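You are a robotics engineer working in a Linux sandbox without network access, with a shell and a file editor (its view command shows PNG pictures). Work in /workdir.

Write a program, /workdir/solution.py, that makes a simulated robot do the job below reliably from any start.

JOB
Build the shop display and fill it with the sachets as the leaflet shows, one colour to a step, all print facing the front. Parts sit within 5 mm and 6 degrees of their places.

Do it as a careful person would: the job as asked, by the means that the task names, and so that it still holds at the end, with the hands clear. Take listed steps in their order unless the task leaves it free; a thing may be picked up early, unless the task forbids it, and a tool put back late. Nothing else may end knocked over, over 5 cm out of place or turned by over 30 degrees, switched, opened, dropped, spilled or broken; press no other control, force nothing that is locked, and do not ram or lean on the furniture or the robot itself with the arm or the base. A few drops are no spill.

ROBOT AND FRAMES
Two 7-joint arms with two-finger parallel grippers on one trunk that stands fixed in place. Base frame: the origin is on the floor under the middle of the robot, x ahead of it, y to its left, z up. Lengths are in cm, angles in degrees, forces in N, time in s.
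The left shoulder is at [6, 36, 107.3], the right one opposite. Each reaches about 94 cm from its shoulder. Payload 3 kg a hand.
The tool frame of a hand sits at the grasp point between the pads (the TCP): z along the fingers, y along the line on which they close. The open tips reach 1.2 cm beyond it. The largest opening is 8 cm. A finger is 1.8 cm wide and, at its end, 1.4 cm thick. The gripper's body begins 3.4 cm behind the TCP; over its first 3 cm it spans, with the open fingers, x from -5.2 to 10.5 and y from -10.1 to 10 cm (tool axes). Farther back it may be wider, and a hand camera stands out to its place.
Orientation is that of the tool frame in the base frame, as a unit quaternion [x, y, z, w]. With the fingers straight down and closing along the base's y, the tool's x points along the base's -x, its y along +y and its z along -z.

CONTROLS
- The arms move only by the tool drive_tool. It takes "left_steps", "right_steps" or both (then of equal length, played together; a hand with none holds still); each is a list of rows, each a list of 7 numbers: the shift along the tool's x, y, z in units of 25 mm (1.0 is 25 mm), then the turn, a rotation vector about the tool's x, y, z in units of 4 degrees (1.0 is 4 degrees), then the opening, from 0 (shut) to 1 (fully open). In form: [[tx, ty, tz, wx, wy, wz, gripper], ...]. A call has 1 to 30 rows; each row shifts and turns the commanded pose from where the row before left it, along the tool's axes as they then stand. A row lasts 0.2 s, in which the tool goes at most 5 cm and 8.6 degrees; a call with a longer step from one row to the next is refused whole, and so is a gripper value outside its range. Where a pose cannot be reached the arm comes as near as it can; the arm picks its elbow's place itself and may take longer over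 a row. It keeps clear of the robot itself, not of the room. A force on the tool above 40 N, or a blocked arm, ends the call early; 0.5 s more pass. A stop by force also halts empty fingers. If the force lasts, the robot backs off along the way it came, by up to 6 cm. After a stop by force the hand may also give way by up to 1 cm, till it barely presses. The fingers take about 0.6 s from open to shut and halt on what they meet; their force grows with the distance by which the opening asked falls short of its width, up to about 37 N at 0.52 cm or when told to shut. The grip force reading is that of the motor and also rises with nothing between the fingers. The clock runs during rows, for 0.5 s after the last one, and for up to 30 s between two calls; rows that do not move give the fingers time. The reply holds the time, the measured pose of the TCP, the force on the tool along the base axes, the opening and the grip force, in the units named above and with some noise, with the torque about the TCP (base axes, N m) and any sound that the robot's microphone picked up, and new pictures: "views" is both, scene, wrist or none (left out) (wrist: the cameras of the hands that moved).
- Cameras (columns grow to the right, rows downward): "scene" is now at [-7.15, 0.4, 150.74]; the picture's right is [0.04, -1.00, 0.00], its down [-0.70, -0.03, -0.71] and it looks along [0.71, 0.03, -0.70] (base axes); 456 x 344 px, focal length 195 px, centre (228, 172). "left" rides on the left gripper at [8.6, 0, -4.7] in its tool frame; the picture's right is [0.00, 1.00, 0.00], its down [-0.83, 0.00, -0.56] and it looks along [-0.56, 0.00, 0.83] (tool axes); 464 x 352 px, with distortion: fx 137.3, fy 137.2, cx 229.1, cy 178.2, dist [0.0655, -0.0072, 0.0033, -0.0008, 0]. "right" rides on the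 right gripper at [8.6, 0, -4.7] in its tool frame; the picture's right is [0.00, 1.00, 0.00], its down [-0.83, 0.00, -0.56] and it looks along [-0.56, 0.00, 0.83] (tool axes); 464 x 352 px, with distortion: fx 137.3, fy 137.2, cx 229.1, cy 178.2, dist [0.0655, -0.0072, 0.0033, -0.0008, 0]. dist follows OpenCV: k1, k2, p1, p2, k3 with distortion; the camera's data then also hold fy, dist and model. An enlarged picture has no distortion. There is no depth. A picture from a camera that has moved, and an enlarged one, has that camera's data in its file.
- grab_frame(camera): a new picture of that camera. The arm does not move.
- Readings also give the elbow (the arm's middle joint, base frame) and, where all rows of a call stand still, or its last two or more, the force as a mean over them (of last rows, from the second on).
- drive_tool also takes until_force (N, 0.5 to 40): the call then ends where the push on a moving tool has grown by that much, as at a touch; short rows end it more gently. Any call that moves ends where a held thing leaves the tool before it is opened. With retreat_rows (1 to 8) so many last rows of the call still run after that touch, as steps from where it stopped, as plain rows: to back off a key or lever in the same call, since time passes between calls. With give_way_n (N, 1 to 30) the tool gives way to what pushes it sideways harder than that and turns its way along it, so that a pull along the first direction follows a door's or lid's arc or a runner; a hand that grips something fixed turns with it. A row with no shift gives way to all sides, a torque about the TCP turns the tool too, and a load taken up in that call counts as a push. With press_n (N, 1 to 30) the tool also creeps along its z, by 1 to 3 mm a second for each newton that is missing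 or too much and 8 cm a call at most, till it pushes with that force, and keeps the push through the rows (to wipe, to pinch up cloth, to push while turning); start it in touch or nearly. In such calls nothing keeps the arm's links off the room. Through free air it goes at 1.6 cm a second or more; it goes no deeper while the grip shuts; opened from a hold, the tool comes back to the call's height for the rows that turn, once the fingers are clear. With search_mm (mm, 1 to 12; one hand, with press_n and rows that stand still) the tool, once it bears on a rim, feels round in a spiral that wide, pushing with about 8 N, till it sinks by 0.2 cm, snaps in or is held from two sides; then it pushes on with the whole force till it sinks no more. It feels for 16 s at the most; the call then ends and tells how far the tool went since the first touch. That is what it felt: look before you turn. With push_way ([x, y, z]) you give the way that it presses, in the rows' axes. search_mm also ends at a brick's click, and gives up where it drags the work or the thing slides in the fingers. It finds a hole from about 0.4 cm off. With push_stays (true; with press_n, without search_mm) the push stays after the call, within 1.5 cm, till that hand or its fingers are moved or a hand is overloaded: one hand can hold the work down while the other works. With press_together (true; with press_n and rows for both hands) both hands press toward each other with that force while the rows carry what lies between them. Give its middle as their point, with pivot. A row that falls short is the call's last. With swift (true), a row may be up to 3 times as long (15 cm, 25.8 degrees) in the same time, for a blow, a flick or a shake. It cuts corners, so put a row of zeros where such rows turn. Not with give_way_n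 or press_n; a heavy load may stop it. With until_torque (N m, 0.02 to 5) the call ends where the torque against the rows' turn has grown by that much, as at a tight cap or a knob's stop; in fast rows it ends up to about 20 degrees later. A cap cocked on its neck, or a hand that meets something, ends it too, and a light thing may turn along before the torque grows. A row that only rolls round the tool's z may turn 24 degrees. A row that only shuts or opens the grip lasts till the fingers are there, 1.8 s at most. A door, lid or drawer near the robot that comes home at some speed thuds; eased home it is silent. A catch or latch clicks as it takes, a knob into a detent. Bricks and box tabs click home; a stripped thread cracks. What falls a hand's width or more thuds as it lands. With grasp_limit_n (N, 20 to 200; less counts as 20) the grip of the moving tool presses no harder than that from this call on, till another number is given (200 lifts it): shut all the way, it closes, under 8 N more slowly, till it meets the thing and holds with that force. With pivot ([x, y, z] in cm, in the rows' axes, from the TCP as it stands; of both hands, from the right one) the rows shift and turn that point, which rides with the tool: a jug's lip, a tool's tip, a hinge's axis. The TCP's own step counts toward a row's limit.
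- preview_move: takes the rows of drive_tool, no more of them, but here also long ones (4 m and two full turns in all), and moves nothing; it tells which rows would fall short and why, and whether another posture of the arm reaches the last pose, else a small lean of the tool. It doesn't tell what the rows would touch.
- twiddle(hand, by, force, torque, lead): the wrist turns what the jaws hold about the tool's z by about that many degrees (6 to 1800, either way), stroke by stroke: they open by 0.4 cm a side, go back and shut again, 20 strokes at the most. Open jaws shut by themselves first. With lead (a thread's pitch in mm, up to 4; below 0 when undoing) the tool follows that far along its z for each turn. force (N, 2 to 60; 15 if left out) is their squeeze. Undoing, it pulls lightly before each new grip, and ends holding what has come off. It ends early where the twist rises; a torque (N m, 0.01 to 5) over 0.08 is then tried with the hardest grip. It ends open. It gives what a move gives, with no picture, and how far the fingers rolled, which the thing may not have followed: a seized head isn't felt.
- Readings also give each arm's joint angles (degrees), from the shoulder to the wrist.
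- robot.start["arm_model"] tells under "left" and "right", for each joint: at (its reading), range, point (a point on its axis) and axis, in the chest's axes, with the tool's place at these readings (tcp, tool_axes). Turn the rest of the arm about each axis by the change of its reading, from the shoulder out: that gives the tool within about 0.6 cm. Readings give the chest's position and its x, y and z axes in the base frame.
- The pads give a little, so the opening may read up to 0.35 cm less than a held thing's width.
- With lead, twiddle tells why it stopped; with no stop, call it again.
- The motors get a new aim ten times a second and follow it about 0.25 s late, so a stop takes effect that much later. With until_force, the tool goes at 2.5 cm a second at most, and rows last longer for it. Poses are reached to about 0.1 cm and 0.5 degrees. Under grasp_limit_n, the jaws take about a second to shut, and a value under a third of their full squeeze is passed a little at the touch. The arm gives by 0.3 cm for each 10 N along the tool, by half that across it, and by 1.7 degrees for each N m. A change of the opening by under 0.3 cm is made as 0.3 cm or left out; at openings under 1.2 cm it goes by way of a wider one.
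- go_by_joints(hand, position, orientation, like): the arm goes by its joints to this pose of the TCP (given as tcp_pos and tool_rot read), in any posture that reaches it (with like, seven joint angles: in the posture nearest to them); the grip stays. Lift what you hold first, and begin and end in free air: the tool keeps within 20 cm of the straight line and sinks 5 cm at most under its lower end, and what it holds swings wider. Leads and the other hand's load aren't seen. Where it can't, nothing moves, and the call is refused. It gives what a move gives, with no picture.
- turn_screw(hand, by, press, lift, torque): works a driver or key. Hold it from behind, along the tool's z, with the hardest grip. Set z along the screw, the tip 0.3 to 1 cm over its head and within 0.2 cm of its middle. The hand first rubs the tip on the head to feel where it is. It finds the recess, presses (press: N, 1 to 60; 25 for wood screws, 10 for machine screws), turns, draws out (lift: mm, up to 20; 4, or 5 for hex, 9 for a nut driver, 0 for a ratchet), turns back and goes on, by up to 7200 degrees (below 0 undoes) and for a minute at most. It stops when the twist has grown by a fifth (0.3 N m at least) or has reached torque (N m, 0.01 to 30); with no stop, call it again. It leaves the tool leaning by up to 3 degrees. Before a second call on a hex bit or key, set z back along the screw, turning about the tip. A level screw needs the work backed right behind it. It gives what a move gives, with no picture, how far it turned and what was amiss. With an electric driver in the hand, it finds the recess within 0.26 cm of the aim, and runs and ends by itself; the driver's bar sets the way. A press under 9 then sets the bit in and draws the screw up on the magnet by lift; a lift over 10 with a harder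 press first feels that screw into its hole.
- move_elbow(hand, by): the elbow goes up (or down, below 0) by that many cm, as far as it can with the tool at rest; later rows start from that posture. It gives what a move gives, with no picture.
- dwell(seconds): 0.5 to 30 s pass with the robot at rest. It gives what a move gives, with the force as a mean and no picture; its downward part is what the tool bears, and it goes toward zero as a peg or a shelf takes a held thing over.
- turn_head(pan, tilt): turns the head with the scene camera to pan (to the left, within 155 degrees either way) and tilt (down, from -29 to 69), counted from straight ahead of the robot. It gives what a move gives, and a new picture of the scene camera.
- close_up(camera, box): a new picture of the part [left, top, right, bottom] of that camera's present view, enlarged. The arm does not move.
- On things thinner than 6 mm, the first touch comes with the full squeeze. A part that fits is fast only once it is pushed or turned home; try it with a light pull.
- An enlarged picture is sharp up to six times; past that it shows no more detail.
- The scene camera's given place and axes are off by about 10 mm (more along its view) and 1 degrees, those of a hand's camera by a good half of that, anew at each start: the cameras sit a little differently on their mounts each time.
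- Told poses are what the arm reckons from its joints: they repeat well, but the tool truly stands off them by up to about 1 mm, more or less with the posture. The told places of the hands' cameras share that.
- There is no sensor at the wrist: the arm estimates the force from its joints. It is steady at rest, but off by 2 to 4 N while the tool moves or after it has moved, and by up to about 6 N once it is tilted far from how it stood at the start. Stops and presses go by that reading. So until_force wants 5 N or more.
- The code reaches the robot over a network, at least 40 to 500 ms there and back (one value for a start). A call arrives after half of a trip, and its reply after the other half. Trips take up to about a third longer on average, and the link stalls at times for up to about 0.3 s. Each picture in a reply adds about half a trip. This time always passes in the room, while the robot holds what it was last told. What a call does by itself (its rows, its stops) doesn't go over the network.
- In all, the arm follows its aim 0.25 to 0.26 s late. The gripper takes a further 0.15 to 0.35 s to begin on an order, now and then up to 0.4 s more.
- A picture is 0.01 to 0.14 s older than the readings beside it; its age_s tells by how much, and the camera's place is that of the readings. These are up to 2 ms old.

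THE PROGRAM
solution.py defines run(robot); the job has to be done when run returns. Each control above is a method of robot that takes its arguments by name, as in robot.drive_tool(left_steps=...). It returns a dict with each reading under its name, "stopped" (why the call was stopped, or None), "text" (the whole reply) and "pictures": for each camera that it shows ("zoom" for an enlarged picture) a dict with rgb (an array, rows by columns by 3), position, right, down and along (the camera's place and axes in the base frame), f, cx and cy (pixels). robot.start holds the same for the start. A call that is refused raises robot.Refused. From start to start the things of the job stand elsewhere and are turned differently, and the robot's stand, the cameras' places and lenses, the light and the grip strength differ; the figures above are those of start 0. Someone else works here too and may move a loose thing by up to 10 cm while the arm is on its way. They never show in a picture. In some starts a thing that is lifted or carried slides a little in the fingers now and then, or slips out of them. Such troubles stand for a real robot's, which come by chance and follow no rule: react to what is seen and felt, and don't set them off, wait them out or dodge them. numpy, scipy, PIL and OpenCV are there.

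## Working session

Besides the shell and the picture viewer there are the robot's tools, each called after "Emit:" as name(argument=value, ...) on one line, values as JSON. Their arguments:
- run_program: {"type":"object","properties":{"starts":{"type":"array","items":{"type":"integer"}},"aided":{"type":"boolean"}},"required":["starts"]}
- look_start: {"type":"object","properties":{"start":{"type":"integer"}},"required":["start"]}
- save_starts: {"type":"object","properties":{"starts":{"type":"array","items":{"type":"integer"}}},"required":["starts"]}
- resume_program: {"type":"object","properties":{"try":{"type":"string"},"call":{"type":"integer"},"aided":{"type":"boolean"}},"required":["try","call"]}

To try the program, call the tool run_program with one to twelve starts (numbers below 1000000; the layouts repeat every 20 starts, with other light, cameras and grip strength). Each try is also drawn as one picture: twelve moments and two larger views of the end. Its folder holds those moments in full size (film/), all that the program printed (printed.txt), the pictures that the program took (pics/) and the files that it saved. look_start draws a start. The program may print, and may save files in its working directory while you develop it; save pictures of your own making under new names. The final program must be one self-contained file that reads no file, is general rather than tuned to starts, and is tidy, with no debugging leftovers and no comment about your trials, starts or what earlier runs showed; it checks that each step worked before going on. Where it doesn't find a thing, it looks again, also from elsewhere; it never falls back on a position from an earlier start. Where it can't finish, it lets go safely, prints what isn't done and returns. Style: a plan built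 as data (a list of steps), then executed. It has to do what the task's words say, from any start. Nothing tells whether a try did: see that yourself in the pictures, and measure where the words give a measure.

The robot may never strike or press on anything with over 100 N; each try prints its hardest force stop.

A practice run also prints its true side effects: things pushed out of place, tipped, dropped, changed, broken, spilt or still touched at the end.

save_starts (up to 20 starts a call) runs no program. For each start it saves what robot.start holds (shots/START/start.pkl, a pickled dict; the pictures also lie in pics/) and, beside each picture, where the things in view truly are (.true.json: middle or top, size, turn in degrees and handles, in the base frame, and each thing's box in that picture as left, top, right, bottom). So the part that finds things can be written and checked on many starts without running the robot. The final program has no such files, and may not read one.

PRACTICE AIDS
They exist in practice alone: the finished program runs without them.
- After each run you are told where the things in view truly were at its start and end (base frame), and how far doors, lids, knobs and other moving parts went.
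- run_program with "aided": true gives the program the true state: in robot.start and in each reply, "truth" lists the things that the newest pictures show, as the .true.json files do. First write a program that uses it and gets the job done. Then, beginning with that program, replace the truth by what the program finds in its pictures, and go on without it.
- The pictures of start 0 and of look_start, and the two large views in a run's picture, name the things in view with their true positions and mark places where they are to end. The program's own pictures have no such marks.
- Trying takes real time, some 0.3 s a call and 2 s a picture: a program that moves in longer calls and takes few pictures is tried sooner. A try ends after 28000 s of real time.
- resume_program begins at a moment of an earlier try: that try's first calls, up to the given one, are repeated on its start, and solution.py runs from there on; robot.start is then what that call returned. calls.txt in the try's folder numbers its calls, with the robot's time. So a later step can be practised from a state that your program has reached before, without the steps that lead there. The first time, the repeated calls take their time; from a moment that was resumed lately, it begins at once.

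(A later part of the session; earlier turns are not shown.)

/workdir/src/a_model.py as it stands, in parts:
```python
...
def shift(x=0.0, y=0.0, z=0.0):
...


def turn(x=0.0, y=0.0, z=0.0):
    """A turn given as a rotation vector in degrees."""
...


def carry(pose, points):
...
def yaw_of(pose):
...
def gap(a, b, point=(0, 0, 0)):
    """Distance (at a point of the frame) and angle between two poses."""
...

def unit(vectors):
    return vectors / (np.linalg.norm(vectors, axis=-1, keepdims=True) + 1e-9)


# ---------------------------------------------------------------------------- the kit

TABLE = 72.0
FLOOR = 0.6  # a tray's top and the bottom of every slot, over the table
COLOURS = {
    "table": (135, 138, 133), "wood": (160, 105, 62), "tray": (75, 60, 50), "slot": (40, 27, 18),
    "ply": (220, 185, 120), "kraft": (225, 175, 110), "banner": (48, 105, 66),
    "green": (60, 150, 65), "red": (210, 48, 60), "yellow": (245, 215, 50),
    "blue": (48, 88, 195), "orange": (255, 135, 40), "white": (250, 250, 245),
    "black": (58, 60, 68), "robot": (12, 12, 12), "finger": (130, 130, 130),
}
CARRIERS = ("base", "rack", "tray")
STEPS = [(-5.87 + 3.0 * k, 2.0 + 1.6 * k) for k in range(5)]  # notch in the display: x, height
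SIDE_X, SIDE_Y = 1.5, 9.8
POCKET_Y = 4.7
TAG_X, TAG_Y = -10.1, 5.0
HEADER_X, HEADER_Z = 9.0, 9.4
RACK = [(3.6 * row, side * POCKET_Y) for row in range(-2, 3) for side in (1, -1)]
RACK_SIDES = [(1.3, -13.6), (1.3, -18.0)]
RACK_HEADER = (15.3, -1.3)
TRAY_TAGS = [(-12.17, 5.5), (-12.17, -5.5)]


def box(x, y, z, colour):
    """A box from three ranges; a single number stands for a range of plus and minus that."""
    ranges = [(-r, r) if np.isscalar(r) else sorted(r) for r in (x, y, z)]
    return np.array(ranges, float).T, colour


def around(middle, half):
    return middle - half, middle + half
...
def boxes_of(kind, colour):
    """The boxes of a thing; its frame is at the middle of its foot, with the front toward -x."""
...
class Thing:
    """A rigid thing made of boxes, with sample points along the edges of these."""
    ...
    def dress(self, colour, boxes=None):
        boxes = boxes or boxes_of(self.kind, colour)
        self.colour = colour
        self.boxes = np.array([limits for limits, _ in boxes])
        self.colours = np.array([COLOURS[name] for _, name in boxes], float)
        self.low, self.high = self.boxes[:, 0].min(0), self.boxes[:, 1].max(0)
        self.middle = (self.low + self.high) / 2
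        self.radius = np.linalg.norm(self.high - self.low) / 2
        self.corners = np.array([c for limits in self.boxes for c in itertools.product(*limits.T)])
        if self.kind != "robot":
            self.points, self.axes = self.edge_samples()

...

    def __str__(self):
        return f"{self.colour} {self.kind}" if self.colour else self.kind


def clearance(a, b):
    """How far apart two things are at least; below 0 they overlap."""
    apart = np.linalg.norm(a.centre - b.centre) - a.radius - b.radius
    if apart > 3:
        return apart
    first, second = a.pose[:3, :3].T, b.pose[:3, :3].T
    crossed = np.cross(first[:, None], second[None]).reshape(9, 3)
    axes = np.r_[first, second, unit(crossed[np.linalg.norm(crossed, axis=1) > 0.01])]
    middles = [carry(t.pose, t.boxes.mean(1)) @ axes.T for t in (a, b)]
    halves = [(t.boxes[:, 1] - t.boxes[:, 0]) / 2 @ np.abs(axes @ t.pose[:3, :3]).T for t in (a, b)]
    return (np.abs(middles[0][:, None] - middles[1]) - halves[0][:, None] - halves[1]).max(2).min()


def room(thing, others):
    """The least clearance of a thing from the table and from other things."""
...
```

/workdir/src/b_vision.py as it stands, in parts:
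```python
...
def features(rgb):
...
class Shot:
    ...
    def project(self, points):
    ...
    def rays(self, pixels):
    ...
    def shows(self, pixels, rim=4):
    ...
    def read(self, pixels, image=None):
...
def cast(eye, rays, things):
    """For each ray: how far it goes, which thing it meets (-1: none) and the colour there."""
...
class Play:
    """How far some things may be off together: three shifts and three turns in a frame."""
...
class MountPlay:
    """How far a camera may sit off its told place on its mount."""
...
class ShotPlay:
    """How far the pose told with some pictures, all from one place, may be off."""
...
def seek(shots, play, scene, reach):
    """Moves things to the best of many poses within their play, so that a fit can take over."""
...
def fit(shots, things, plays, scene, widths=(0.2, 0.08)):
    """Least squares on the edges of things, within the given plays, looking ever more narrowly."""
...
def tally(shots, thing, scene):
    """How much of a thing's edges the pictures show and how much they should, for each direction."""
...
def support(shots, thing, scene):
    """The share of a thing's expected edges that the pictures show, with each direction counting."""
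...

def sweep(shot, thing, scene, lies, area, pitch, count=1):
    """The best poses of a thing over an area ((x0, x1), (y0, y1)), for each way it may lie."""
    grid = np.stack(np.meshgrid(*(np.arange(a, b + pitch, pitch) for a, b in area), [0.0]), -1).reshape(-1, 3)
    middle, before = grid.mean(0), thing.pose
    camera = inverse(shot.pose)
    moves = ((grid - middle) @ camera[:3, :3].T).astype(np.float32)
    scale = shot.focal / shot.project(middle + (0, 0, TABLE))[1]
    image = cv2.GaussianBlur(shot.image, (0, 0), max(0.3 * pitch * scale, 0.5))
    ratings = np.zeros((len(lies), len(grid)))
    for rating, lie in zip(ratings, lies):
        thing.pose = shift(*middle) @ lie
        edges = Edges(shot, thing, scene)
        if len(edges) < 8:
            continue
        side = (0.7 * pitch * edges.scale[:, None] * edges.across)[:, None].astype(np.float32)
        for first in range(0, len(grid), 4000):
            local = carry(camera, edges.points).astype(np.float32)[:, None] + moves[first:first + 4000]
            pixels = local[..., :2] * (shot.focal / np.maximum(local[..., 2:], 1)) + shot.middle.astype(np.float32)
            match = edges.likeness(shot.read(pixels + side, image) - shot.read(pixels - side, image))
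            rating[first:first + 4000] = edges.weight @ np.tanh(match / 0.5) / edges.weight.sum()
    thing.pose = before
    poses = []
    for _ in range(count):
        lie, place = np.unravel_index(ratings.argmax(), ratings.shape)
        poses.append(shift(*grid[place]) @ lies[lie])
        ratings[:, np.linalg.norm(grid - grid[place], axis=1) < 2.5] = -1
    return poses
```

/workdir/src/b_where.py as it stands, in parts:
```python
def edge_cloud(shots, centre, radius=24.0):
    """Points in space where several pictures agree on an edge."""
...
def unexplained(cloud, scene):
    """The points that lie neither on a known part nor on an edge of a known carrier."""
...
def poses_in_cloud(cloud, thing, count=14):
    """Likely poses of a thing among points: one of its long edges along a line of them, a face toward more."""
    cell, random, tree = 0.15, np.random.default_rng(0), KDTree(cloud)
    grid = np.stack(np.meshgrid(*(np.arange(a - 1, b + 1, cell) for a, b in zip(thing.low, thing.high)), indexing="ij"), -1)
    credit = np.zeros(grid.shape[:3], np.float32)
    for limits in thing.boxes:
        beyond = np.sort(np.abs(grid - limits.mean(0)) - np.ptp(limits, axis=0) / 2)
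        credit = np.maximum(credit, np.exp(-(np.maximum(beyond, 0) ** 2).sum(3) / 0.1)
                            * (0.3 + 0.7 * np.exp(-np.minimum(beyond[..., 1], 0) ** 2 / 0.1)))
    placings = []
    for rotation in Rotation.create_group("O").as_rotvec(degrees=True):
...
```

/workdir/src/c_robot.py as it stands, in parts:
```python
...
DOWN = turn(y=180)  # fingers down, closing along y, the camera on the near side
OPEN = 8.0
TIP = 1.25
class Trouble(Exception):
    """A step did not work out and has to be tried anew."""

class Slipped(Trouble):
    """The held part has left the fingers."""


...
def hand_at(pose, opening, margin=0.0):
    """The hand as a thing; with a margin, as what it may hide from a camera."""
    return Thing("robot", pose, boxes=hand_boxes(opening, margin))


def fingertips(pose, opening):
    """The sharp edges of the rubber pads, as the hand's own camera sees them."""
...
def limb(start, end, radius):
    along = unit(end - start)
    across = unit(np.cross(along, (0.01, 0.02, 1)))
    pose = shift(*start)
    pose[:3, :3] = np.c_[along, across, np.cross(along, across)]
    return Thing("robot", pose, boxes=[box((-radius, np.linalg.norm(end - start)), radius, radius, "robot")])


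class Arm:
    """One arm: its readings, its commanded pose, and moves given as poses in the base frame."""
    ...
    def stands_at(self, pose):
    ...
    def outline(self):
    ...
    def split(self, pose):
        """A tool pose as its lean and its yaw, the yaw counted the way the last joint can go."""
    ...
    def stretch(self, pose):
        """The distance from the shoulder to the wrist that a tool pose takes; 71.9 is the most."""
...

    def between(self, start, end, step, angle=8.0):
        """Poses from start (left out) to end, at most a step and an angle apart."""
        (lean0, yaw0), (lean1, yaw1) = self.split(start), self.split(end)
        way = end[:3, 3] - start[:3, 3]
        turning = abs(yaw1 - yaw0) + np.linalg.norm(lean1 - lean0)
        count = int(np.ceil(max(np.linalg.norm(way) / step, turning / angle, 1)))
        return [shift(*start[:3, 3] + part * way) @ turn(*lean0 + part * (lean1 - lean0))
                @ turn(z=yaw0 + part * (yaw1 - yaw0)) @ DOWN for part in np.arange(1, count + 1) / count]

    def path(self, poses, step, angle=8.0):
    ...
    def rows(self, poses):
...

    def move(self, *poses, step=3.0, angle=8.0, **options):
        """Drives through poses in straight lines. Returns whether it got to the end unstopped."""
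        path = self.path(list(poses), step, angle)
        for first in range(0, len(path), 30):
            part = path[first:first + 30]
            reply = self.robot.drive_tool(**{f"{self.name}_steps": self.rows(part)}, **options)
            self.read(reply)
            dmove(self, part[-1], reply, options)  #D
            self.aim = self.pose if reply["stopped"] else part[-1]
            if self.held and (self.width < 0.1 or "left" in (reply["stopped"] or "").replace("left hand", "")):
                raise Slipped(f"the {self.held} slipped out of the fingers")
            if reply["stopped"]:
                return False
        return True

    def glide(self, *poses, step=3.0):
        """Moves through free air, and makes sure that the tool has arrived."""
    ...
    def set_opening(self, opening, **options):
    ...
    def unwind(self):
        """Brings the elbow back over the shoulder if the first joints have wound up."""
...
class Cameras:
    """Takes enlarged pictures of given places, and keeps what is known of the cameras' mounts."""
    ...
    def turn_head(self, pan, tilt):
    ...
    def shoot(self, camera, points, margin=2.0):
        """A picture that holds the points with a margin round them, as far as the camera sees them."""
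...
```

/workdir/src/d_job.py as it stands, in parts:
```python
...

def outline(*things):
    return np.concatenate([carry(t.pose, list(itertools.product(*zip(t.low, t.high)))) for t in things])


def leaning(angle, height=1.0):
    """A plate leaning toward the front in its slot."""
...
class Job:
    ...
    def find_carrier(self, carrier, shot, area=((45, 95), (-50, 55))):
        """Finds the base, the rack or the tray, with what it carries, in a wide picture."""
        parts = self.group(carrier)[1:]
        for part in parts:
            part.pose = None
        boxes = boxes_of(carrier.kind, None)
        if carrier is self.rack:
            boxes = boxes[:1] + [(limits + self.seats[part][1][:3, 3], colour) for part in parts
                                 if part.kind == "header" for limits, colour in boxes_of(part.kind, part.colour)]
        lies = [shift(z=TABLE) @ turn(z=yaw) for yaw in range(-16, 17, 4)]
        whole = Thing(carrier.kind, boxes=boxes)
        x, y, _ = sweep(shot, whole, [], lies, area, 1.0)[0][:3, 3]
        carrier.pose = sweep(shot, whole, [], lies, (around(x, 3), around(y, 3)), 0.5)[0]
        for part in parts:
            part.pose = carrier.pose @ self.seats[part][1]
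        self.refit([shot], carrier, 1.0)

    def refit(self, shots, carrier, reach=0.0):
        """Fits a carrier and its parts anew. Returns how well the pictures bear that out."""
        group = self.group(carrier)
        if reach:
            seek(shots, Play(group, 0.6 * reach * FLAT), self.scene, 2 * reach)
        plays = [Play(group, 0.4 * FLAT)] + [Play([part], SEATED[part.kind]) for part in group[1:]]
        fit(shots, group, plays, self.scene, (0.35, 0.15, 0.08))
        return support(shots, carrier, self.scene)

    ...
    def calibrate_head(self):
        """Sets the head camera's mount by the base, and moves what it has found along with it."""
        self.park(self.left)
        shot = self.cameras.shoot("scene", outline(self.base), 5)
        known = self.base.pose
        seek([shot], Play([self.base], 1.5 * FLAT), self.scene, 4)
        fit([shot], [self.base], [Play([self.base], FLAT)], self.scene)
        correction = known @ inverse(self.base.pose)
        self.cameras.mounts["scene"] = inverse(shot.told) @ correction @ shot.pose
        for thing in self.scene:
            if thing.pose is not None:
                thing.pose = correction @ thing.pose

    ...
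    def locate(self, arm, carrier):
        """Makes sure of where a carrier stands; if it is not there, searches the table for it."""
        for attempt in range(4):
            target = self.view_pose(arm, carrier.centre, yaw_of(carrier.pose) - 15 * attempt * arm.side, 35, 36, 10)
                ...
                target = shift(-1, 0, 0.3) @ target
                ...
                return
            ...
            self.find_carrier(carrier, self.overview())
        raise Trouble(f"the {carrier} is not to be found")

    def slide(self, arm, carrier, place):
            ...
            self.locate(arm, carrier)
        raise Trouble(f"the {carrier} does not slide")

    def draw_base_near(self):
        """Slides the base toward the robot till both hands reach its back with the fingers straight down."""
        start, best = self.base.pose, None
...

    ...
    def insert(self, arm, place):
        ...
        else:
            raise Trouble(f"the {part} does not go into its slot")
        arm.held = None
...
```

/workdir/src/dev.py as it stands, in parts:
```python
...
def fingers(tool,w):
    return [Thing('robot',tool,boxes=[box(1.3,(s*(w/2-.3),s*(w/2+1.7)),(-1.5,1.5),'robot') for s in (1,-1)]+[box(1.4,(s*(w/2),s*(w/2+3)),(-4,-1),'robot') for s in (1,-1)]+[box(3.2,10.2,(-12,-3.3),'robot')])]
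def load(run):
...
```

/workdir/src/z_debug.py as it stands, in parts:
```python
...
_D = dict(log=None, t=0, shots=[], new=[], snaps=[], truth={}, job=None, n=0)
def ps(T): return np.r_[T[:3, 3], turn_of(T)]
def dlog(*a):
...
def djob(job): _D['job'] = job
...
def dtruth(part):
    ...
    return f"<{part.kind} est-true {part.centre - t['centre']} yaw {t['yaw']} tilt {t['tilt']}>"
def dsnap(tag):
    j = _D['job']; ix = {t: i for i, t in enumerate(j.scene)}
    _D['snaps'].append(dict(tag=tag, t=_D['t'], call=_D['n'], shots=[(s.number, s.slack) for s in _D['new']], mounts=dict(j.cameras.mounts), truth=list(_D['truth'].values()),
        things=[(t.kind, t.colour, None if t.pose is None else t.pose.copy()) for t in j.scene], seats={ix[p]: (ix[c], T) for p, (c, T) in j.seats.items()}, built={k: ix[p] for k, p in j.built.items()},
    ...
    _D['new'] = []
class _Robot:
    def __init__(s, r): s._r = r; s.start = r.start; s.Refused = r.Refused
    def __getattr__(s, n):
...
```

View /workdir/pics/m.png

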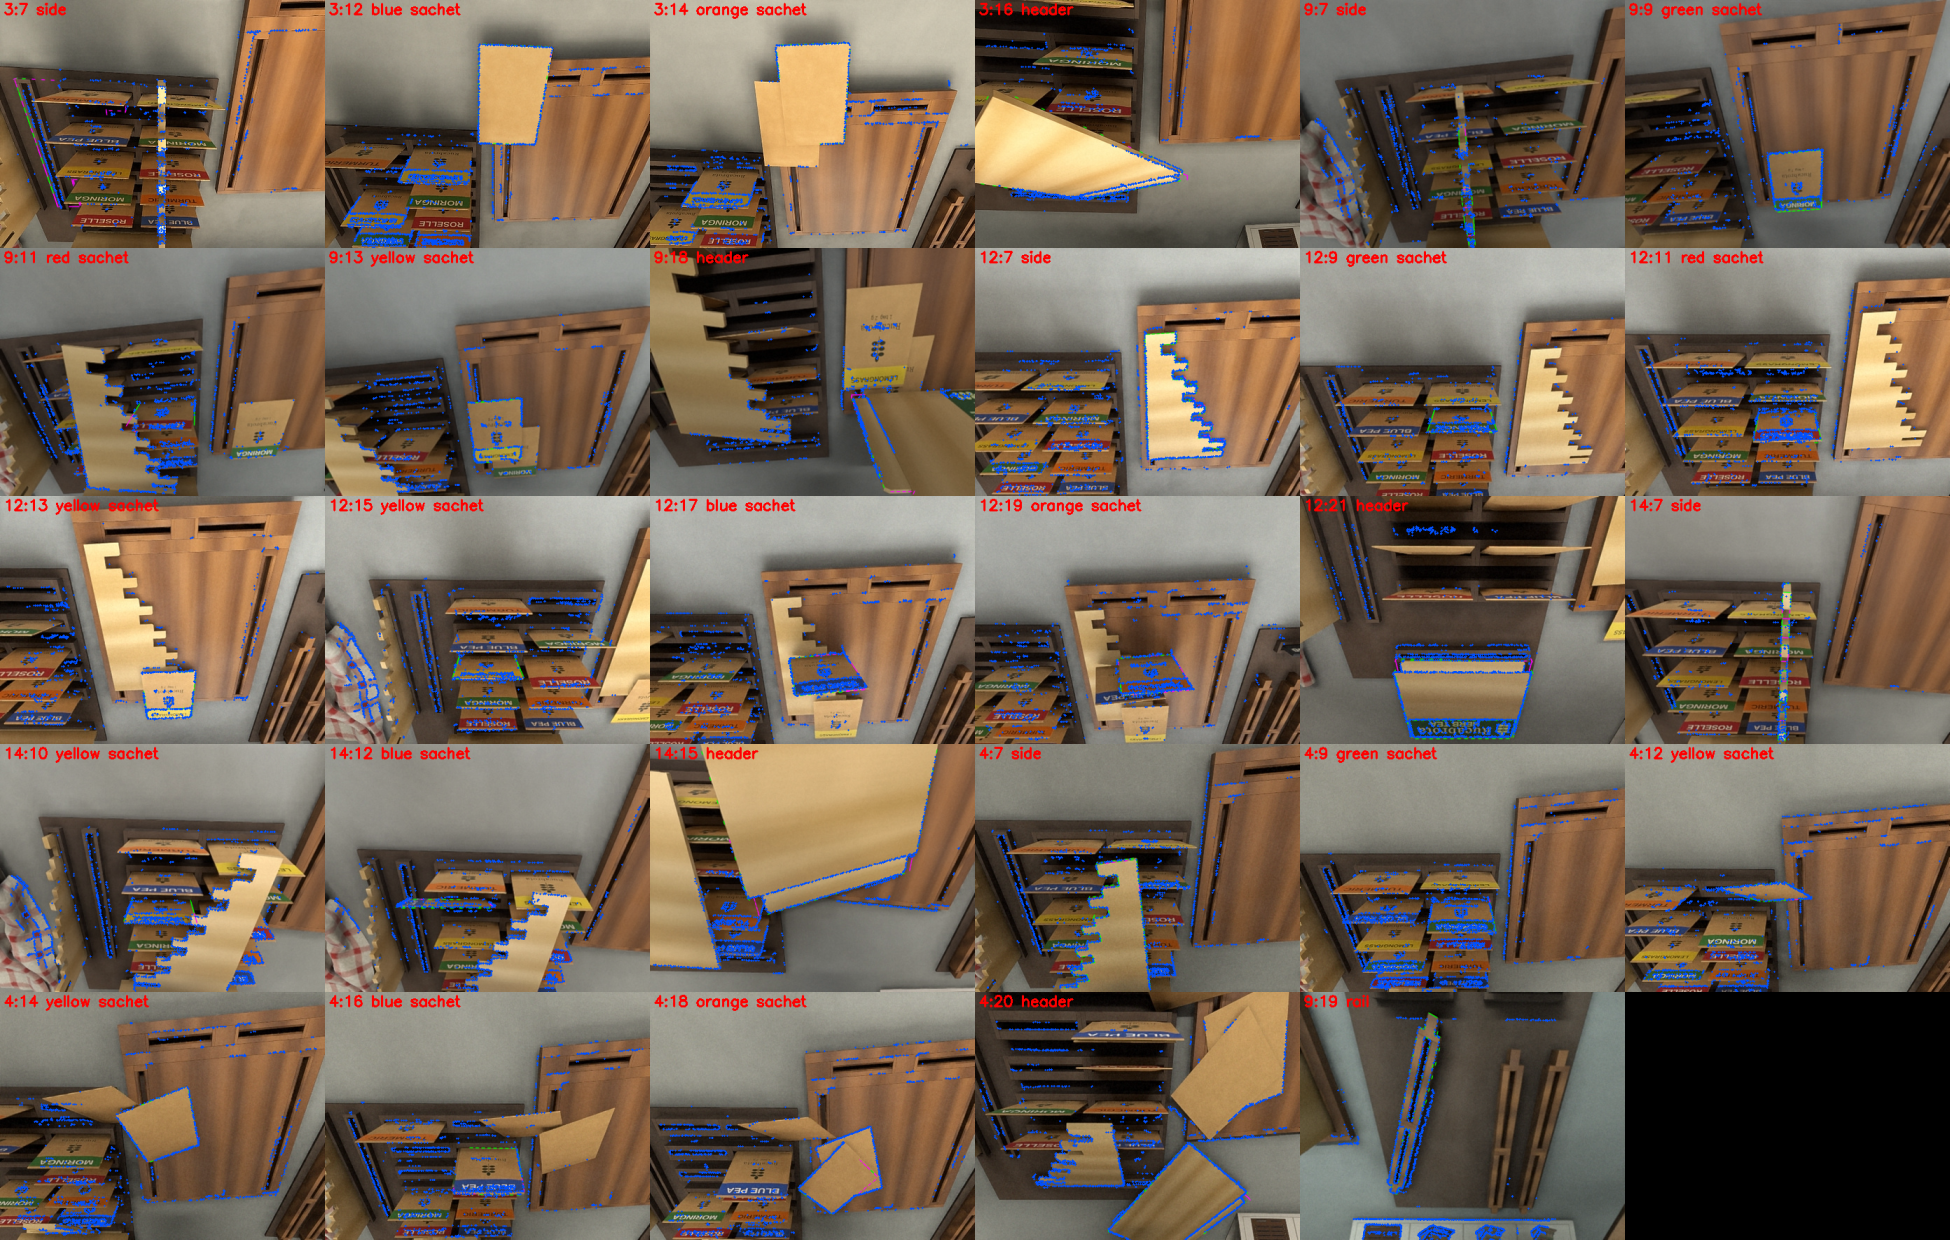

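```bash
cd /workdir && cat > /tmp/r.py <<'E'
exec(open('/workdir/src/dev.py').read())
import json
class R: pass
for n in range(20):
    r=R(); r.start=pickle.load(open(f'shots/{n}/start.pkl','rb'))
    T={}
    for f in glob.glob(f'shots/{n}/pics/*.true.json'):
        j=json.load(open(f)); j=j if isinstance(j,list) else j.get('things',j)
        for t in j: T[tuple(t['centre'])]=t
    T=list(T.values()); a=Arm(r,'right'); l=Arm(r,'left')
    s=[t for t in T if 'sachet' in t['name']]; s.sort(key=lambda t:-t['centre'][0])
    st=[]
    for t in s[:3]:
        seat=shift(*t['centre'][:2],72.6)
        st.append([round(a.stretch(seat@leaning(10.5 if t is not s[2] else 2)@shift(z=z)@turn(z=90)@DOWN),1) for z in (10,22)])
    b=[t for t in T if 'base' in t['name']]
    rl=sorted([t for t in T if 'rail' in t['name']],key=lambda t:t['centre'][1])
    print(n,b[0]['centre'][:2] if b else None,st, [(t['centre'],t['yaw'],t['tilt']) for t in rl if t['tilt']>2], np.diff([t['centre'][1] for t in rl]))
print({k:(np.round(v,1).tolist()) for k,v in r.start['arm_model']['right'].items() if k in('range',)})
E
python3 /tmp/r.py; grep -h -i "fall short" -r runs/*/printed.txt runs/*/log.txt | head -3 | cut -c1-700; grep -h "left the tool" runs/*/log.txt | cut -c1-260 | head -8
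```

```text
0 [73.6, 2.7] [[np.float64(60.5), np.float64(58.4)], [np.float64(58.5), np.float64(56.3)], [np.float64(58.9), np.float64(58.9)]] [] [5. 5. 5. 5.]
1 [70.9, 3.0] [[np.float64(53.0), np.float64(50.8)], [np.float64(55.1), np.float64(53.0)], [np.float64(53.4), np.float64(53.4)]] [] [5. 5. 5. 5.]
2 [66.7, -1.7] [[np.float64(47.4), np.float64(45.2)], [np.float64(48.9), np.float64(46.8)], [np.float64(47.8), np.float64(47.8)]] [] [5.  5.  5.  7.1]
3 [72.8, 3.4] [[np.float64(55.4), np.float64(53.3)], [np.float64(52.9), np.float64(50.7)], [np.float64(53.3), np.float64(53.3)]] [] [5. 5. 5. 5.]
4 [64.6, -2.1] [[np.float64(47.4), np.float64(45.2)], [np.float64(48.9), np.float64(46.8)], [np.float64(47.9), np.float64(47.9)]] [] [5. 5. 5. 5.]
5 [65.3, 7.8] [[np.float64(49.1), np.float64(46.9)], [np.float64(51.4), np.float64(49.4)], [np.float64(49.4), np.float64(49.4)]] [] [6.6 5.  5.  5. ]
6 [75.5, 12.1] [[np.float64(59.0), np.float64(56.9)], [np.float64(62.3), np.float64(60.3)], [np.float64(59.5), np.float64(59.4)]] [] [4.9 5.  4.9 5. ]
7 [81.6, -6.9] [[np.float64(62.4), np.float64(60.2)], [np.float64(61.3), np.float64(59.1)], [np.float64(61.8), np.float64(61.7)]] [] [5. 5. 5. 5.]
8 [65.8, 3.5] [[np.float64(48.0), np.float64(45.9)], [np.float64(50.3), np.float64(48.3)], [np.float64(48.5), np.float64(48.5)]] [([63.0, 43.9, 73.9], 10.0, 17)] [5.  5.  5.  7.8]
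9 [66.3, 3.7] [[np.float64(47.7), np.float64(45.5)], [np.float64(49.4), np.float64(47.3)], [np.float64(48.1), np.float64(48.1)]] [] [5. 5. 5. 5.]
10 [63.6, -1.6] [[np.float64(47.4), np.float64(45.2)], [np.float64(48.9), np.float64(46.8)], [np.float64(47.9), np.float64(47.9)]] [] [6. 5. 5. 5.]
11 [71.9, 8.0] [[np.float64(53.9), np.float64(51.7)], [np.float64(56.7), np.float64(54.7)], [np.float64(54.3), np.float64(54.3)]] [] [5.  4.9 5.  4.6]
12 [65.0, -6.8] [[np.float64(47.2), np.float64(45.0)], [np.float64(47.9), np.float64(45.7)], [np.float64(47.6), np.float64(47.7)]] [] [5. 5. 5. 5.]
13 [77.4, 3.5] [[np.float64(57.8), np.float64(55.7)], [np.float64(59.8), np.float64(57.7)], [np.float64(58.3), np.float64(58.2)]] [([69.8, 46.0, 73.1], -178.0, 90)] [ 5.  5.  5. 10.]
14 [68.6, 8.1] [[np.float64(56.1), np.float64(54.0)], [np.float64(53.1), np.float64(50.9)], [np.float64(53.5), np.float64(53.5)]] [] [4.3 5.7 5.  5. ]
15 [68.0, -2.8] [[np.float64(47.6), np.float64(45.3)], [np.float64(48.4), np.float64(46.2)], [np.float64(48.0), np.float64(48.0)]] [] [5. 5. 5. 5.]
16 [80.3, -1.5] [[np.float64(62.3), np.float64(60.1)], [np.float64(63.5), np.float64(61.4)], [np.float64(62.8), np.float64(62.7)]] [] [5. 5. 5. 5.]
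17 [70.0, 8.8] [[np.float64(53.9), np.float64(51.7)], [np.float64(56.7), np.float64(54.7)], [np.float64(54.3), np.float64(54.3)]] [([59.4, 49.9, 73.7], 177.0, 22)] [5. 5. 5. 9.]
18 [80.9, -6.5] [[np.float64(62.1), np.float64(59.9)], [np.float64(62.7), np.float64(60.5)], [np.float64(62.6), np.float64(62.5)]] [] [5. 5. 5. 5.]
19 [68.1, -1.4] [[np.float64(46.7), np.float64(44.5)], [np.float64(47.9), np.float64(45.8)], [np.float64(47.1), np.float64(47.1)]] [] [5. 5. 5. 5.]
{'range': [[-164.0, 164.0], [-99.0, 99.0], [-164.0, 164.0], [6.0, 174.0], [-164.0, 164.0], [-33.0, 179.0], [-209.0, 119.0]]}
right hand would fall short: row 3, 4 (row 3: joint 1 at its end (1 is at the shoulder); short by 0.9 cm and 0.0 degrees; no clear posture reaches the last pose from here; it does with the tool turned by [0.0, -30.0, 0.0] degrees about the base axes) dict_keys(['stopped', 'text', 'right hand would fall short', 'truth', 'pictures'])
[287 c173 s26]   mv l [65.88  2.8  86.47] err [ 7.19 38.07 -3.92] 88.6 F [-2.1 -1.1 -2.2] w 0.0 q [-51  62  59  93 -60  61  26] STOP row 3 (left hand): the held thing left the tool
[102 c49 s7]   mv r [58.48  2.61 83.6 ] err [  5.73 -47.78   7.02] 2.5 F [-0.2 -0.7  0.5] w 0.0 q [-39  19  29 127 -17  25   2] STOP row 4 (right hand): the held thing left the tool
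[97 c49 s7]   mv r [63.74 17.28 83.61] err [  3.75 -39.68  10.5 ] 3.4 F [ 0.7 -0.3  0.2] w 0.0 q [-21  22  35 116 -28  36  34] STOP row 9 (right hand): the held thing left the tool EXTRA {'heard': 'thud'}
[203 c111 s17]   mv l [51.84  1.26 81.65] err [16.74 23.84  8.  ] 85.5 F [ 1.2 -0.5 -1.3] w 0.0 q [ -2  27  13 107  -8  45  15] STOP row 6 (left hand): the held thing left the tool
[235 c123 s19]   mv l [56.93  1.64 83.33] err [ 7.53 18.43  7.46] 54.8 F [-0.7  0.4 -0.4] w 0.0 q [-12  24  29 114 -16  45  -4] STOP row 6 (left hand): the held thing left the tool EXTRA {'heard': 'thud'}
[351 c206 s21] DROP header 12 17 stopped in row 4 (right hand): the held thing left the tool; the commanded pose is now the measured one 0.0
```

```bash
cd /workdir && cp src/d_job.py src/old/d_job_v1.py && python3 - <<'E'
import re
s=open('src/a_model.py').read()
s=s.replace('''TRAY_TAGS = [(-12.17, 5.5), (-12.17, -5.5)]
''','''TRAY_TAGS = [(-12.17, 5.5), (-12.17, -5.5)]
STEP_COLOURS = ("green", "red", "yellow", "blue", "orange")  # from the front, as on the leaflet
DEPTH = {"side": 1.4, "rail": 1.8, "sachet": 2.2, "header": 3.4, "tag": 1.4}  # of its slot in the display
FLAT = np.array([1, 1, 0, 0, 0, 2.5])  # the play of a thing that slides on the table
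SEATED = {  # the play of a part in its slot
    "side": (0.06, 0.02, 0.02, 1.5, 0.05, 0.1), "rail": (0.04, 0.1, 0.03, 0.1, 0.8, 0.15),
    "sachet": (0.03, 0.08, 0.02, 0.1, 2.5, 0.2), "header": (0.03, 0.15, 0.02, 0.05, 1.5, 0.1),
    "tag": (0.04, 0.07, 0.02, 0.1, 2.0, 0.2),
}
''')
s=s.replace('''def unit(vectors):
    return vectors / (np.linalg.norm(vectors, axis=-1, keepdims=True) + 1e-9)
''','''def unit(vectors):
    return vectors / (np.linalg.norm(vectors, axis=-1, keepdims=True) + 1e-9)


def frame_at(point, y_axis, z_axis):
    pose = shift(*point)
    pose[:3, :3] = np.c_[np.cross(y_axis, z_axis), y_axis, z_axis]
    return pose


def leaning(angle):
    """A plate leaning toward the front in its slot."""
    return shift(z=1) @ turn(y=-angle) @ shift(z=-1)
''')
s=s.replace('''    def __str__(self):
        return f"{self.colour}''','''    def flips(self):
        """The half turns about its middle that leave a part's outline as it is, after no turn at all."""
        turns = [(0, 0, 0)] + ([] if self.kind == "side" else list(180 * np.eye(3)))
        return [shift(*self.middle) @ turn(*each) @ shift(*-self.middle) for each in turns]

    def __str__(self):
        return f"{self.colour}''')
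s=s.replace('''def clearance(a, b):''','''def outline(*things):
    return np.concatenate([carry(t.pose, list(itertools.product(*zip(t.low, t.high)))) for t in things])


def clearance(a, b):''')
s=s.replace('''        if self.kind != "robot":''','''        if self.kind != "obstacle":''')
open('src/a_model.py','w').write(s)

s=open('src/c_robot.py').read()
s=s.replace('Thing("robot"','Thing("obstacle"')
s=s.replace('''    across = unit(np.cross(along, (0.01, 0.02, 1)))
    pose = shift(*start)
    pose[:3, :3] = np.c_[along, across, np.cross(along, across)]
    return Thing("obstacle", pose, boxes=[box((-radius, np.linalg.norm(end - start)), radius, radius, "robot")])
''','''    pose = frame_at(start, unit(np.cross(along, (0.01, 0.02, 1))), along)
    return Thing("obstacle", pose, boxes=[box(radius, radius, (-radius, np.linalg.norm(end - start)), "robot")])


def lean_of(pose):
    """The angle of a tool's fingers from straight down."""
    return np.degrees(np.arccos(np.clip(-pose[2, 2], -1, 1)))
''')
s=s.replace('''    def between(self, start, end, step, angle=8.0):''','''    def strain(self, pose):
        """How near a tool pose is to the limits of the arm; from 1 on it is taken as out of reach."""
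        bearing, lean = self.bearing(pose), lean_of(pose)
        twist = abs(self.split(pose)[1] - bearing + 45 * self.side)
        inward = -(turn(z=-bearing) @ pose)[0, 2]
        return max(abs(self.stretch(pose) - 47.5) / 23, (twist + 0.5 * lean) / 155, lean / 105, inward / 0.85)

    def drawn_in(self, pose, stretch=68.0):
        """The nearest pose with the same orientation that the arm reaches with ease."""
        while self.stretch(pose) > stretch:
            pose = shift(*carry(turn(z=self.bearing(pose)), (-0.5, 0, 0))) @ pose
        while self.stretch(pose) < 24:
            pose = shift(0.5) @ pose
        return pose

    def between(self, start, end, step, angle=8.0):''')
s=s.replace('''    def move(self, *poses, step=3.0''','''    def can_follow(self, poses):
        reply = self.robot.preview_move(**{f"{self.name}_steps": self.rows(self.path(poses, 20, 30))[:30]})
        dlog("preview", {k: v for k, v in reply.items() if k not in ("text", "truth", "pictures", "stopped")})  #D
        return not reply.get(f"{self.name} hand would fall short")

    def move(self, *poses, step=3.0''')
s=s.replace('''"left" in (reply["stopped"] or "").replace("left hand", ""))''','''"left the tool" in (reply["stopped"] or ""))''')
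s=s.replace('''                raise Slipped(f"the {self.held} slipped out of the fingers")''','''                part, self.held = self.held, None
                raise Lost(part, "slipped out of the fingers")''')
s=s.replace('''class Slipped(Trouble):
    """The held part has left the fingers."""
''','''class Lost(Trouble):
    """A part is no longer where it was thought to be."""

    def __init__(self, part, how):
        super().__init__(f"the {part} {how}")
        self.part = part
''')
open('src/c_robot.py','w').write(s)
s=open('src/dev.py').read().replace("Thing('robot'","Thing('obstacle'"); open('src/dev.py','w').write(s)
s=open('src/b_vision.py').read()
s=s.replace('''def sweep(shot,''','''def evidence(shots, thing, scene):
    """The edges that the pictures show of a thing, less those that they fail to show."""
    seen, expected = tally(shots, thing, scene)
    return float(seen.sum() - 0.8 * (expected - seen).sum())


def sweep(shot,''')
open('src/b_vision.py','w').write(s)
E
rm src/d_job.py
cat > src/d_grips.py <<'E'


# ---------------------------------------------------------------------------- grips

THICKNESS = {"side": 0.6, "sachet": 0.3, "header": 0.4, "tag": 0.4}
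SACHET_GRIP = shift(z=10.0) @ turn(z=90) @ DOWN


class Pinch:
    """A way to close the fingers on a part; the frame is in the part's, in the middle of what the pads cover."""

    def __init__(self, frame, depth, width, cost):
        self.frame, self.depth, self.width, self.cost = frame, depth, width, cost
        self.tool = self.skewed(0)

    def skewed(self, skew):
        """The tool's pose where the fingers meet a plate askew, to square it as they shut."""
        return self.frame @ turn(x=skew) @ shift(z=self.depth / 2 * np.cos(np.radians(skew)) - TIP)

    def span(self, skew):
        return self.depth * abs(np.sin(np.radians(skew))) + self.width / np.cos(np.radians(skew))


class Grip:
    """A planned grip: the tool's poses on the way in, and the part's pose in the hand afterward."""

    def __init__(self, arm, way_in, opening, widths, in_hand, way_out=None):
        self.arm, self.way_in, self.opening = arm, way_in, opening
        self.widths, self.in_hand, self.way_out = widths, in_hand, way_out


def rim_of(part):
    """Where fingers may reach round a part: a point, the way in, the closing axis and the width there."""
    x, y, z = np.eye(3)
    both = (1, -1)
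    if part.kind == "rail":
        places = list(itertools.product(np.arange(-7.5, 7.6, 1.5), both))
        return ([((0, along, 1.4 + 1.4 * s), -s * z, x, 2.2) for along, s in places]
                + [((1.1 * s, along, 1.4), -s * x, z, 2.8) for along, s in places]
                + [((0, 9.4 * s, 1.4), -s * y, axis, width) for s in both for axis, width in ((x, 2.2), (z, 2.8))])
    if part.kind == "side":
        teeth = [(notch - SIDE_X - 1.0, floor + 1.8) for notch, floor in STEPS]
        return ([((along, 0, 0), z, y, 0.6) for along in range(-8, 9, 2)]
                + [((9, 0, up), -x, y, 0.6) for up in range(1, 12, 2)]
                + [((-9, 0, 1.2), x, y, 0.6), ((7.5, 0, 12.8), -z, y, 0.6)]
                + [((along - 0.5, 0, top - 0.9), -z, y, 0.6) for along, top in teeth[1:]]
                + [((along, 0.3 * s, top / 2), -s * y, z, top) for along, top in teeth[:3] for s in both])
    (_, half, height), width = part.high, THICKNESS[part.kind]
    across, ups = np.linspace(1 - half, half - 1, 2 * int(half / 2) + 1), np.linspace(1, height - 1, int(height / 2) + 1)
    rim = ([((0, along, height * (1 + s) / 2), -s * z, x, width) for along in across for s in both]
           + [((0, half * s, up), -s * y, x, width) for up in ups for s in both])
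    if part.kind == "tag":
        rim += [((0.2 * s, along, 2.1), -s * x, z, 4.2) for along in (-2, 2) for s in both]
        rim += [((0, 0, 4.2), -z, y, 7.0)]
    return rim


def pinches_of(part):
    """All the ways to pinch a part, the steadiest first."""
    pinches = []
    for point, inward, axis, width in rim_of(part):
        extent = abs((part.high - part.low) @ inward)
        for depth, slant, sign in itertools.product((2.0, 1.35, 0.9) if extent > 2 else (extent - 0.1,),
                                                    (0, 20, -20, 40, -40, 60, -60) if extent > 2 else (0,), (1, -1)):
            frame = frame_at(point + depth / 2 * inward, sign * axis, inward) @ turn(y=slant)
            lever = np.linalg.norm(np.cross(frame[:3, 3] - part.middle, frame[:3, 2]))
            pinches.append(Pinch(frame, depth, width, lever / 10 + abs(slant) / 80 + (2 - depth) ** 2 / 2))
    return sorted(pinches, key=lambda pinch: pinch.cost)


def hands_apart(first, first_width, second, second_width):
    """Whether two hands can hold a part at once, and each of them come and go."""
    return all(clearance(hand_at(first @ shift(z=-a), min(first_width + 2, OPEN)),
                         hand_at(second @ shift(z=-b), min(second_width + 2, OPEN))) > 0.7
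               for a, b in ((0, 0), (4, 0), (0, 4)))


def way_into_slot(kind, wiggle):
    """Poses of a part, from its goal, that lead into the slot: one corner, then the other, each feeling to and fro."""
    half = {"side": 9.0, "rail": 9.4, "sachet": 4.1, "header": 9.8, "tag": 3.5}[kind]
    frame = turn(z=90) if kind == "side" else np.eye(4)
    per_cm = np.degrees(1 / (2 * half))

    def corners(along, down, raised, first=0.0, second=0.0):
        return (frame @ shift(first, along - half, DEPTH[kind] - down) @ turn(z=(first - second) * per_cm)
                @ turn(x=raised * per_cm) @ shift(0, half) @ inverse(frame))

    feel = [wiggle, -wiggle] if wiggle else []
    return ([corners(0.25, -0.3, 0.7), corners(0.25, 0.15, 0.7)]
            + [corners(0.25, 0.2, 0.7, first=each) for each in feel]
            + [corners(0.25, 0.4, 0.7), corners(-0.1, 0.4, 0.7), corners(-0.12 - wiggle / 2, 0.45, 0.3)]
            + [corners(-0.12 - wiggle / 2, 0.45, 0.2, second=each) for each in feel]
            + [corners(-0.12, 0.45, 0), corners(0, 0.7, 0)])
E
cat > src/e_bench.py <<'E'


# ---------------------------------------------------------------------------- the workplace


class Workplace:
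    """What is known of the things on the table, and how the hands get about among them."""

    def __init__(self, robot):
        self.robot = robot
        self.arms = self.left, self.right = Arm(robot, "left"), Arm(robot, "right")
        self.cameras = Cameras(robot, {arm.name: arm for arm in self.arms})
        self.carriers = self.base, self.rack, self.tray = [Thing(kind) for kind in CARRIERS]
        self.header = Thing("header")
        self.sides = [Thing("side") for _ in RACK_SIDES]
        self.rails = [Thing("rail") for _ in STEPS]
        self.sachets = [Thing("sachet", colour="kraft") for _ in RACK]
        self.tags = [Thing("tag", colour=colour) for colour in ("white", "black")]
        self.parts = self.sides + self.rails + self.sachets + [self.header] + self.tags
        self.scene = self.carriers + self.parts
        places = zip(self.sides + self.sachets + [self.header], RACK_SIDES + RACK + [RACK_HEADER])
        self.holders = {part: (self.rack, shift(x, y, FLOOR)) for part, (x, y) in places}
        self.holders.update({tag: (self.tray, shift(x, y, FLOOR)) for tag, (x, y) in zip(self.tags, TRAY_TAGS)})
        self.seats = dict(self.holders)  # the parts that sit in a slot: their carrier and place on it
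        self.built = {}  # the part at each place of the display
        self.lost = {}  # the last known pose of each part that has to be searched for
        self.homes = {}  # where each carrier stood before it was slid
        self.keep_out = []
        djob(self)  #D

    def other(self, arm):
        return self.right if arm is self.left else self.left

    def group(self, carrier):
        """A carrier with the parts that sit in it."""
        return [carrier] + [part for part, (where, _) in self.seats.items() if where is carrier]

    def goal(self, place):
        """The pose that a part is to have, going by where the parts that carry it stand."""
        kind, *where = place
        if kind == "side":
            return self.base.pose @ shift(SIDE_X, where[0] * SIDE_Y, FLOOR)
        if kind == "tag":
            return self.base.pose @ shift(TAG_X, where[0] * TAG_Y, FLOOR)
        on_base = inverse(self.base.pose)
        if kind == "sachet":
            x, y, _ = carry(on_base @ self.built["rail", where[0]].pose, (0, 0, 2.8))
            return self.base.pose @ shift(x, y + where[1] * POCKET_Y, 2 * FLOOR + STEPS[where[0]][1])
        x, z = STEPS[where[0]] if kind == "rail" else (HEADER_X, HEADER_Z)
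        mouths = [carry(on_base @ self.built["side", s].pose, (x - SIDE_X, 0, z + DEPTH[kind])) for s in (1, -1)]
        x, y, _ = np.mean(mouths, axis=0)
        return self.base.pose @ shift(x, y if kind == "rail" else 0, FLOOR + z)

    def path_room(self, arm, poses, opening=None):
        """The least clearance of the hand and its load over some tool poses."""
        other = self.other(arm)
        others = [t for t in self.scene if t is not arm.held] + self.keep_out + [hand_at(other.pose, other.width)]
        hand = hand_at(arm.pose, max(arm.width, arm.opening) if opening is None else opening)
        least = np.inf
        for pose in poses:
            hand.pose = pose
            least = min(least, room(hand, others))
            if arm.held:
                arm.held.pose = pose @ arm.in_hand
                least = min(least, room(arm.held, others))
            if least < 0:
                break
        arm.stands_at(arm.pose)
        return least

    def route(self, arm, target):
        """Up as far as the things in between need, across, and down to the target."""
        lowest = max(arm.aim[2, 3], target[2, 3])
        for height in np.arange(lowest, max(lowest + 1, TABLE + 50), 1.5):
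            over = [arm.drawn_in(shift(z=height - pose[2, 3]) @ pose, 71.3) for pose in (arm.aim, target)]
            if self.path_room(arm, over[:1] + arm.between(*over, 2.0, 10.0)) > 1.5:
                break
        return over + [target]

    def travel(self, arm, target):
        arm.glide(*self.route(arm, target), step=2.5 if arm.held else 3.0)

    def hover(self, arm, target):
        """Goes to a pose in free air, or as near to it as reach and room allow."""
        for rise in range(30):
            pose = arm.drawn_in(shift(z=rise) @ target)
            if self.path_room(arm, [pose]) > 2:
                break
        if gap(arm.pose, pose)[0] > 1.5 or gap(arm.pose, pose)[1] > 5:
            self.travel(arm, pose)

    def park(self, arm):
        self.hover(arm, shift(52, 62 * arm.side, 104) @ DOWN)
        arm.unwind()

    def view(self, arm, target, yaw, slant, distance, lean=0.0):
        """Sets a free hand's camera so that it sees a point from a distance, slanting from straight above."""
        eye = carry(shift(*target) @ turn(z=yaw) @ turn(y=-slant), (0, 0, distance))
        tool = turn(z=yaw) @ turn(y=-lean) @ DOWN
        arm.opening = OPEN
        self.hover(arm, shift(*eye - (tool @ arm.camera)[:3, 3]) @ tool)

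    def watch(self, arm):
        """Sets a free hand's camera beside the display, to watch what the other hand brings."""
        self.view(arm, carry(self.base.pose, (0, 0, 9)), -52 * arm.side, 60, 38, 20)
E
cat > src/f_finder.py <<'E'


# ---------------------------------------------------------------------------- finding things


class Finder(Workplace):
    """Finds the things at the start, and again whenever one of them is not where it was."""

    def overview(self):
        return self.cameras.shoot("scene", [(x, y, TABLE) for x in (42, 100) for y in (-58, 62)])

    def find_carrier(self, carrier, shot):
        """Finds the base, the rack or the tray, with what it carries, in a wide picture."""
        parts = self.group(carrier)[1:]
        boxes = boxes_of(carrier.kind, None)[:1 if carrier is self.rack else None]
        boxes += [(limits + self.seats[part][1][:3, 3], colour) for part in parts
                  if part is self.header or carrier is self.base for limits, colour in boxes_of(part.kind, part.colour)]
        lies = [shift(z=TABLE) @ turn(z=yaw) for yaw in range(-16, 17, 4)]
        whole = Thing(carrier.kind, boxes=boxes)
        x, y, _ = sweep(shot, whole, [], lies, ((45, 95), (-50, 55)), 1.0)[0][:3, 3]
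        carrier.pose = sweep(shot, whole, [], lies, (around(x, 3), around(y, 3)), 0.5)[0]
        for part in parts:
            part.pose = carrier.pose @ self.seats[part][1]
        self.refit([shot], carrier, 1.0)

    def refit(self, shots, carrier, reach=0.0):
        """Fits a carrier and its parts anew. Returns how well the pictures bear that out."""
        group = self.group(carrier)
        if reach:
            seek(shots, Play(group, 0.6 * reach * FLAT), self.scene, 2 * reach)
        plays = [Play(group, 0.4 * FLAT)] + [Play([part], SEATED[part.kind]) for part in group[1:]]
        fit(shots, group, plays, self.scene, (0.35, 0.15, 0.08))
        return support(shots, carrier, self.scene)

    def follow(self, shots, carrier):
        """Fits a carrier ever more widely round its known place, and keeps the best. Returns whether it is there."""
        group, results = self.group(carrier), []
        before = [thing.pose for thing in group]
        for reach in (0.0, 1.0, 3.0):
            results.append((self.refit(shots, carrier, reach), [thing.pose for thing in group]))
            for thing, pose in zip(group, before):
                thing.pose = pose
            if results[-1][0] > 0.72:
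                break
        rating, poses = max(results, key=lambda result: result[0])
        dlog("follow", carrier, [round(r, 2) for r, _ in results], ps(inverse(before[0]) @ poses[0]), dtruth(carrier))  #D
        if rating > 0.55:
            for thing, pose in zip(group, poses):
                thing.pose = pose
        return rating > 0.55

    def locate(self, arm, carrier):
        """Makes sure of where a carrier stands; if it is not there, searches the table for it."""
        for attempt in range(4):
            self.view(arm, carrier.centre, yaw_of(carrier.pose) - 15 * attempt * arm.side, 35, 36, 10)
            found = self.follow([self.cameras.shoot(arm.name, outline(*self.group(carrier)), 3)], carrier)
            dsnap("locate")  #D
            if found:
                return
            for each in self.arms:
                self.park(each)
            self.find_carrier(carrier, self.overview())
        raise Trouble(f"the {carrier} is not to be found")

    def survey(self):
        """Finds the three carriers with the head's camera."""
        for arm in self.arms:
            self.park(arm)
        self.cameras.turn_head(0, 45)
        wide, shots = self.overview(), []
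        for carrier in self.carriers:
            self.find_carrier(carrier, wide)
            shots.append(self.cameras.shoot("scene", outline(*self.group(carrier)), 3))
            self.refit(shots[-1:], carrier, 1.0)
        plays = [Play(self.group(carrier), 4 * FLAT) for carrier in self.carriers]
        plays.append(MountPlay(self.cameras.mounts, "scene", (1.2, 1.2, 2.5, 1.2, 1.2, 1.2)))
        fit(shots, [*self.carriers, self.header, *self.sides], plays, self.scene, (0.8, 0.4, 0.2, 0.1))
        leaflet = Thing("obstacle", shift(*self.tray.pose[:3, 3]), boxes=[box((19, 30), 28, (0, 26), "white")])
        self.keep_out = [leaflet]
        dlog("survey", ps(self.cameras.mounts["scene"]), [(ps(c.pose), round(support(shots, c, self.scene), 2)) for c in self.carriers])  #D
        dsnap("survey")  #D

    def calibrate(self, hand):
        """Looks at the base from several sides, to learn how a hand's camera sits on its mount."""
        arm, shots, plays = self.cameras.arms[hand], [], []
        self.park(self.other(arm))
        self.cameras.mounts[hand] = np.eye(4)
        mount = MountPlay(self.cameras.mounts, hand, [0.6] * 3 + [0.7] * 3)
        for yaw, slant, distance, lean in ((-20, 35, 34, 10), (40, 30, 32, 0), (100, 30, 32, 0), (52, 55, 42, 25)):
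            self.view(arm, carry(self.base.pose, (-2, 0, 2)), -yaw * arm.side, slant, distance, lean)
            shots.append(self.cameras.shoot(hand, outline(self.base), 1.0 if shots else 3.0))
            shots[-1].subject = self.base
            plays.append(ShotPlay(shots[-1:], [0.06] * 3 + [0.08] * 3))
            if len(shots) == 1 and arm is self.left:
                seek(shots, Play([self.base], (1.5, 1.5, 0.3, 0, 0, 2)), self.scene, 4)
                self.base.pose[2, 3] = TABLE
            fit(shots, [self.base], [Play([self.base], FLAT), mount], self.scene, (0.8, 0.4, 0.2, 0.08))
        close = self.cameras.shoot(hand, outline(fingertips(arm.pose, OPEN)), 0.7)
        close.subject, close.robot_parts = fingertips(arm.pose, OPEN), []
        plays += [Play([self.base], FLAT), mount]
        fit(shots + [close], [self.base, close.subject], plays, self.scene, (0.3, 0.15, 0.08, 0.05))
        dlog("calib", arm.name, ps(self.cameras.mounts[arm.name]), ps(self.base.pose), [round(support([s], self.base, self.scene), 2) for s in shots], support([close], close.subject, []), dtruth(self.base))  #D
        dsnap("calib")  #D
        if min(support([shot], self.base, self.scene) for shot in shots) < 0.5:
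            self.park(arm)
            self.find_carrier(self.base, self.overview())
            raise Trouble(f"the {hand} camera does not show the base where it was expected")

    def calibrate_head(self):
        """Sets the head camera's mount by the base, and moves what it has found along with it."""
        self.park(self.left)
        shot = self.cameras.shoot("scene", outline(self.base), 5)
        known = self.base.pose
        seek([shot], Play([self.base], 1.5 * FLAT), self.scene, 4)
        fit([shot], [self.base], [Play([self.base], FLAT)], self.scene)
        correction = known @ inverse(self.base.pose)
        self.cameras.mounts["scene"] = inverse(shot.told) @ correction @ shot.pose
        for thing in self.scene + self.keep_out:
            if thing.pose is not None:
                thing.pose = correction @ thing.pose

    def colour_at(self, shots, part, points):
        """The colour that the pictures show at some points of a part."""
        things = [part] + [t for t in self.scene if t is not part and t.pose is not None]
        values = []
        for shot in shots:
            pixels = shot.project(carry(part.pose, points))[0]
            free = shot.shows(pixels) & (cast(shot.pose[:3, 3], shot.rays(pixels), things + shot.robot_parts)[1] == 0)
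            values += list(shot.read(pixels[None])[0][free])
        if len(values) < 10:
            raise Trouble(f"the colour of a {part.kind} is hidden")
        return np.median(values, axis=0)

    def sort_colours(self, shots, parts, points, names):
        """Gives each of some parts the one of the named colours that suits it best."""
        seen = np.array([self.colour_at(shots, part, points) for part in parts])
        wanted = features([COLOURS[name] for name in names])
        costs = (((seen - seen.mean(0))[:, None] - (wanted - wanted.mean(0))) ** 2).sum(2)
        for part, number in zip(parts, linear_sum_assignment(costs)[1]):
            part.dress(names[number])

    def read_rack(self):
        """Finds the rack precisely, and the colour of each sachet."""
        shots = []
        self.locate(self.right, self.rack)
        for y, slant in ((4, 42), (-12, 32)):
            self.view(self.right, carry(self.rack.pose, (0, y, 10)), yaw_of(self.rack.pose), slant, 30, 5)
            shots.append(self.cameras.shoot("right", outline(*self.group(self.rack)), 1.5))
        if not self.follow(shots, self.rack):
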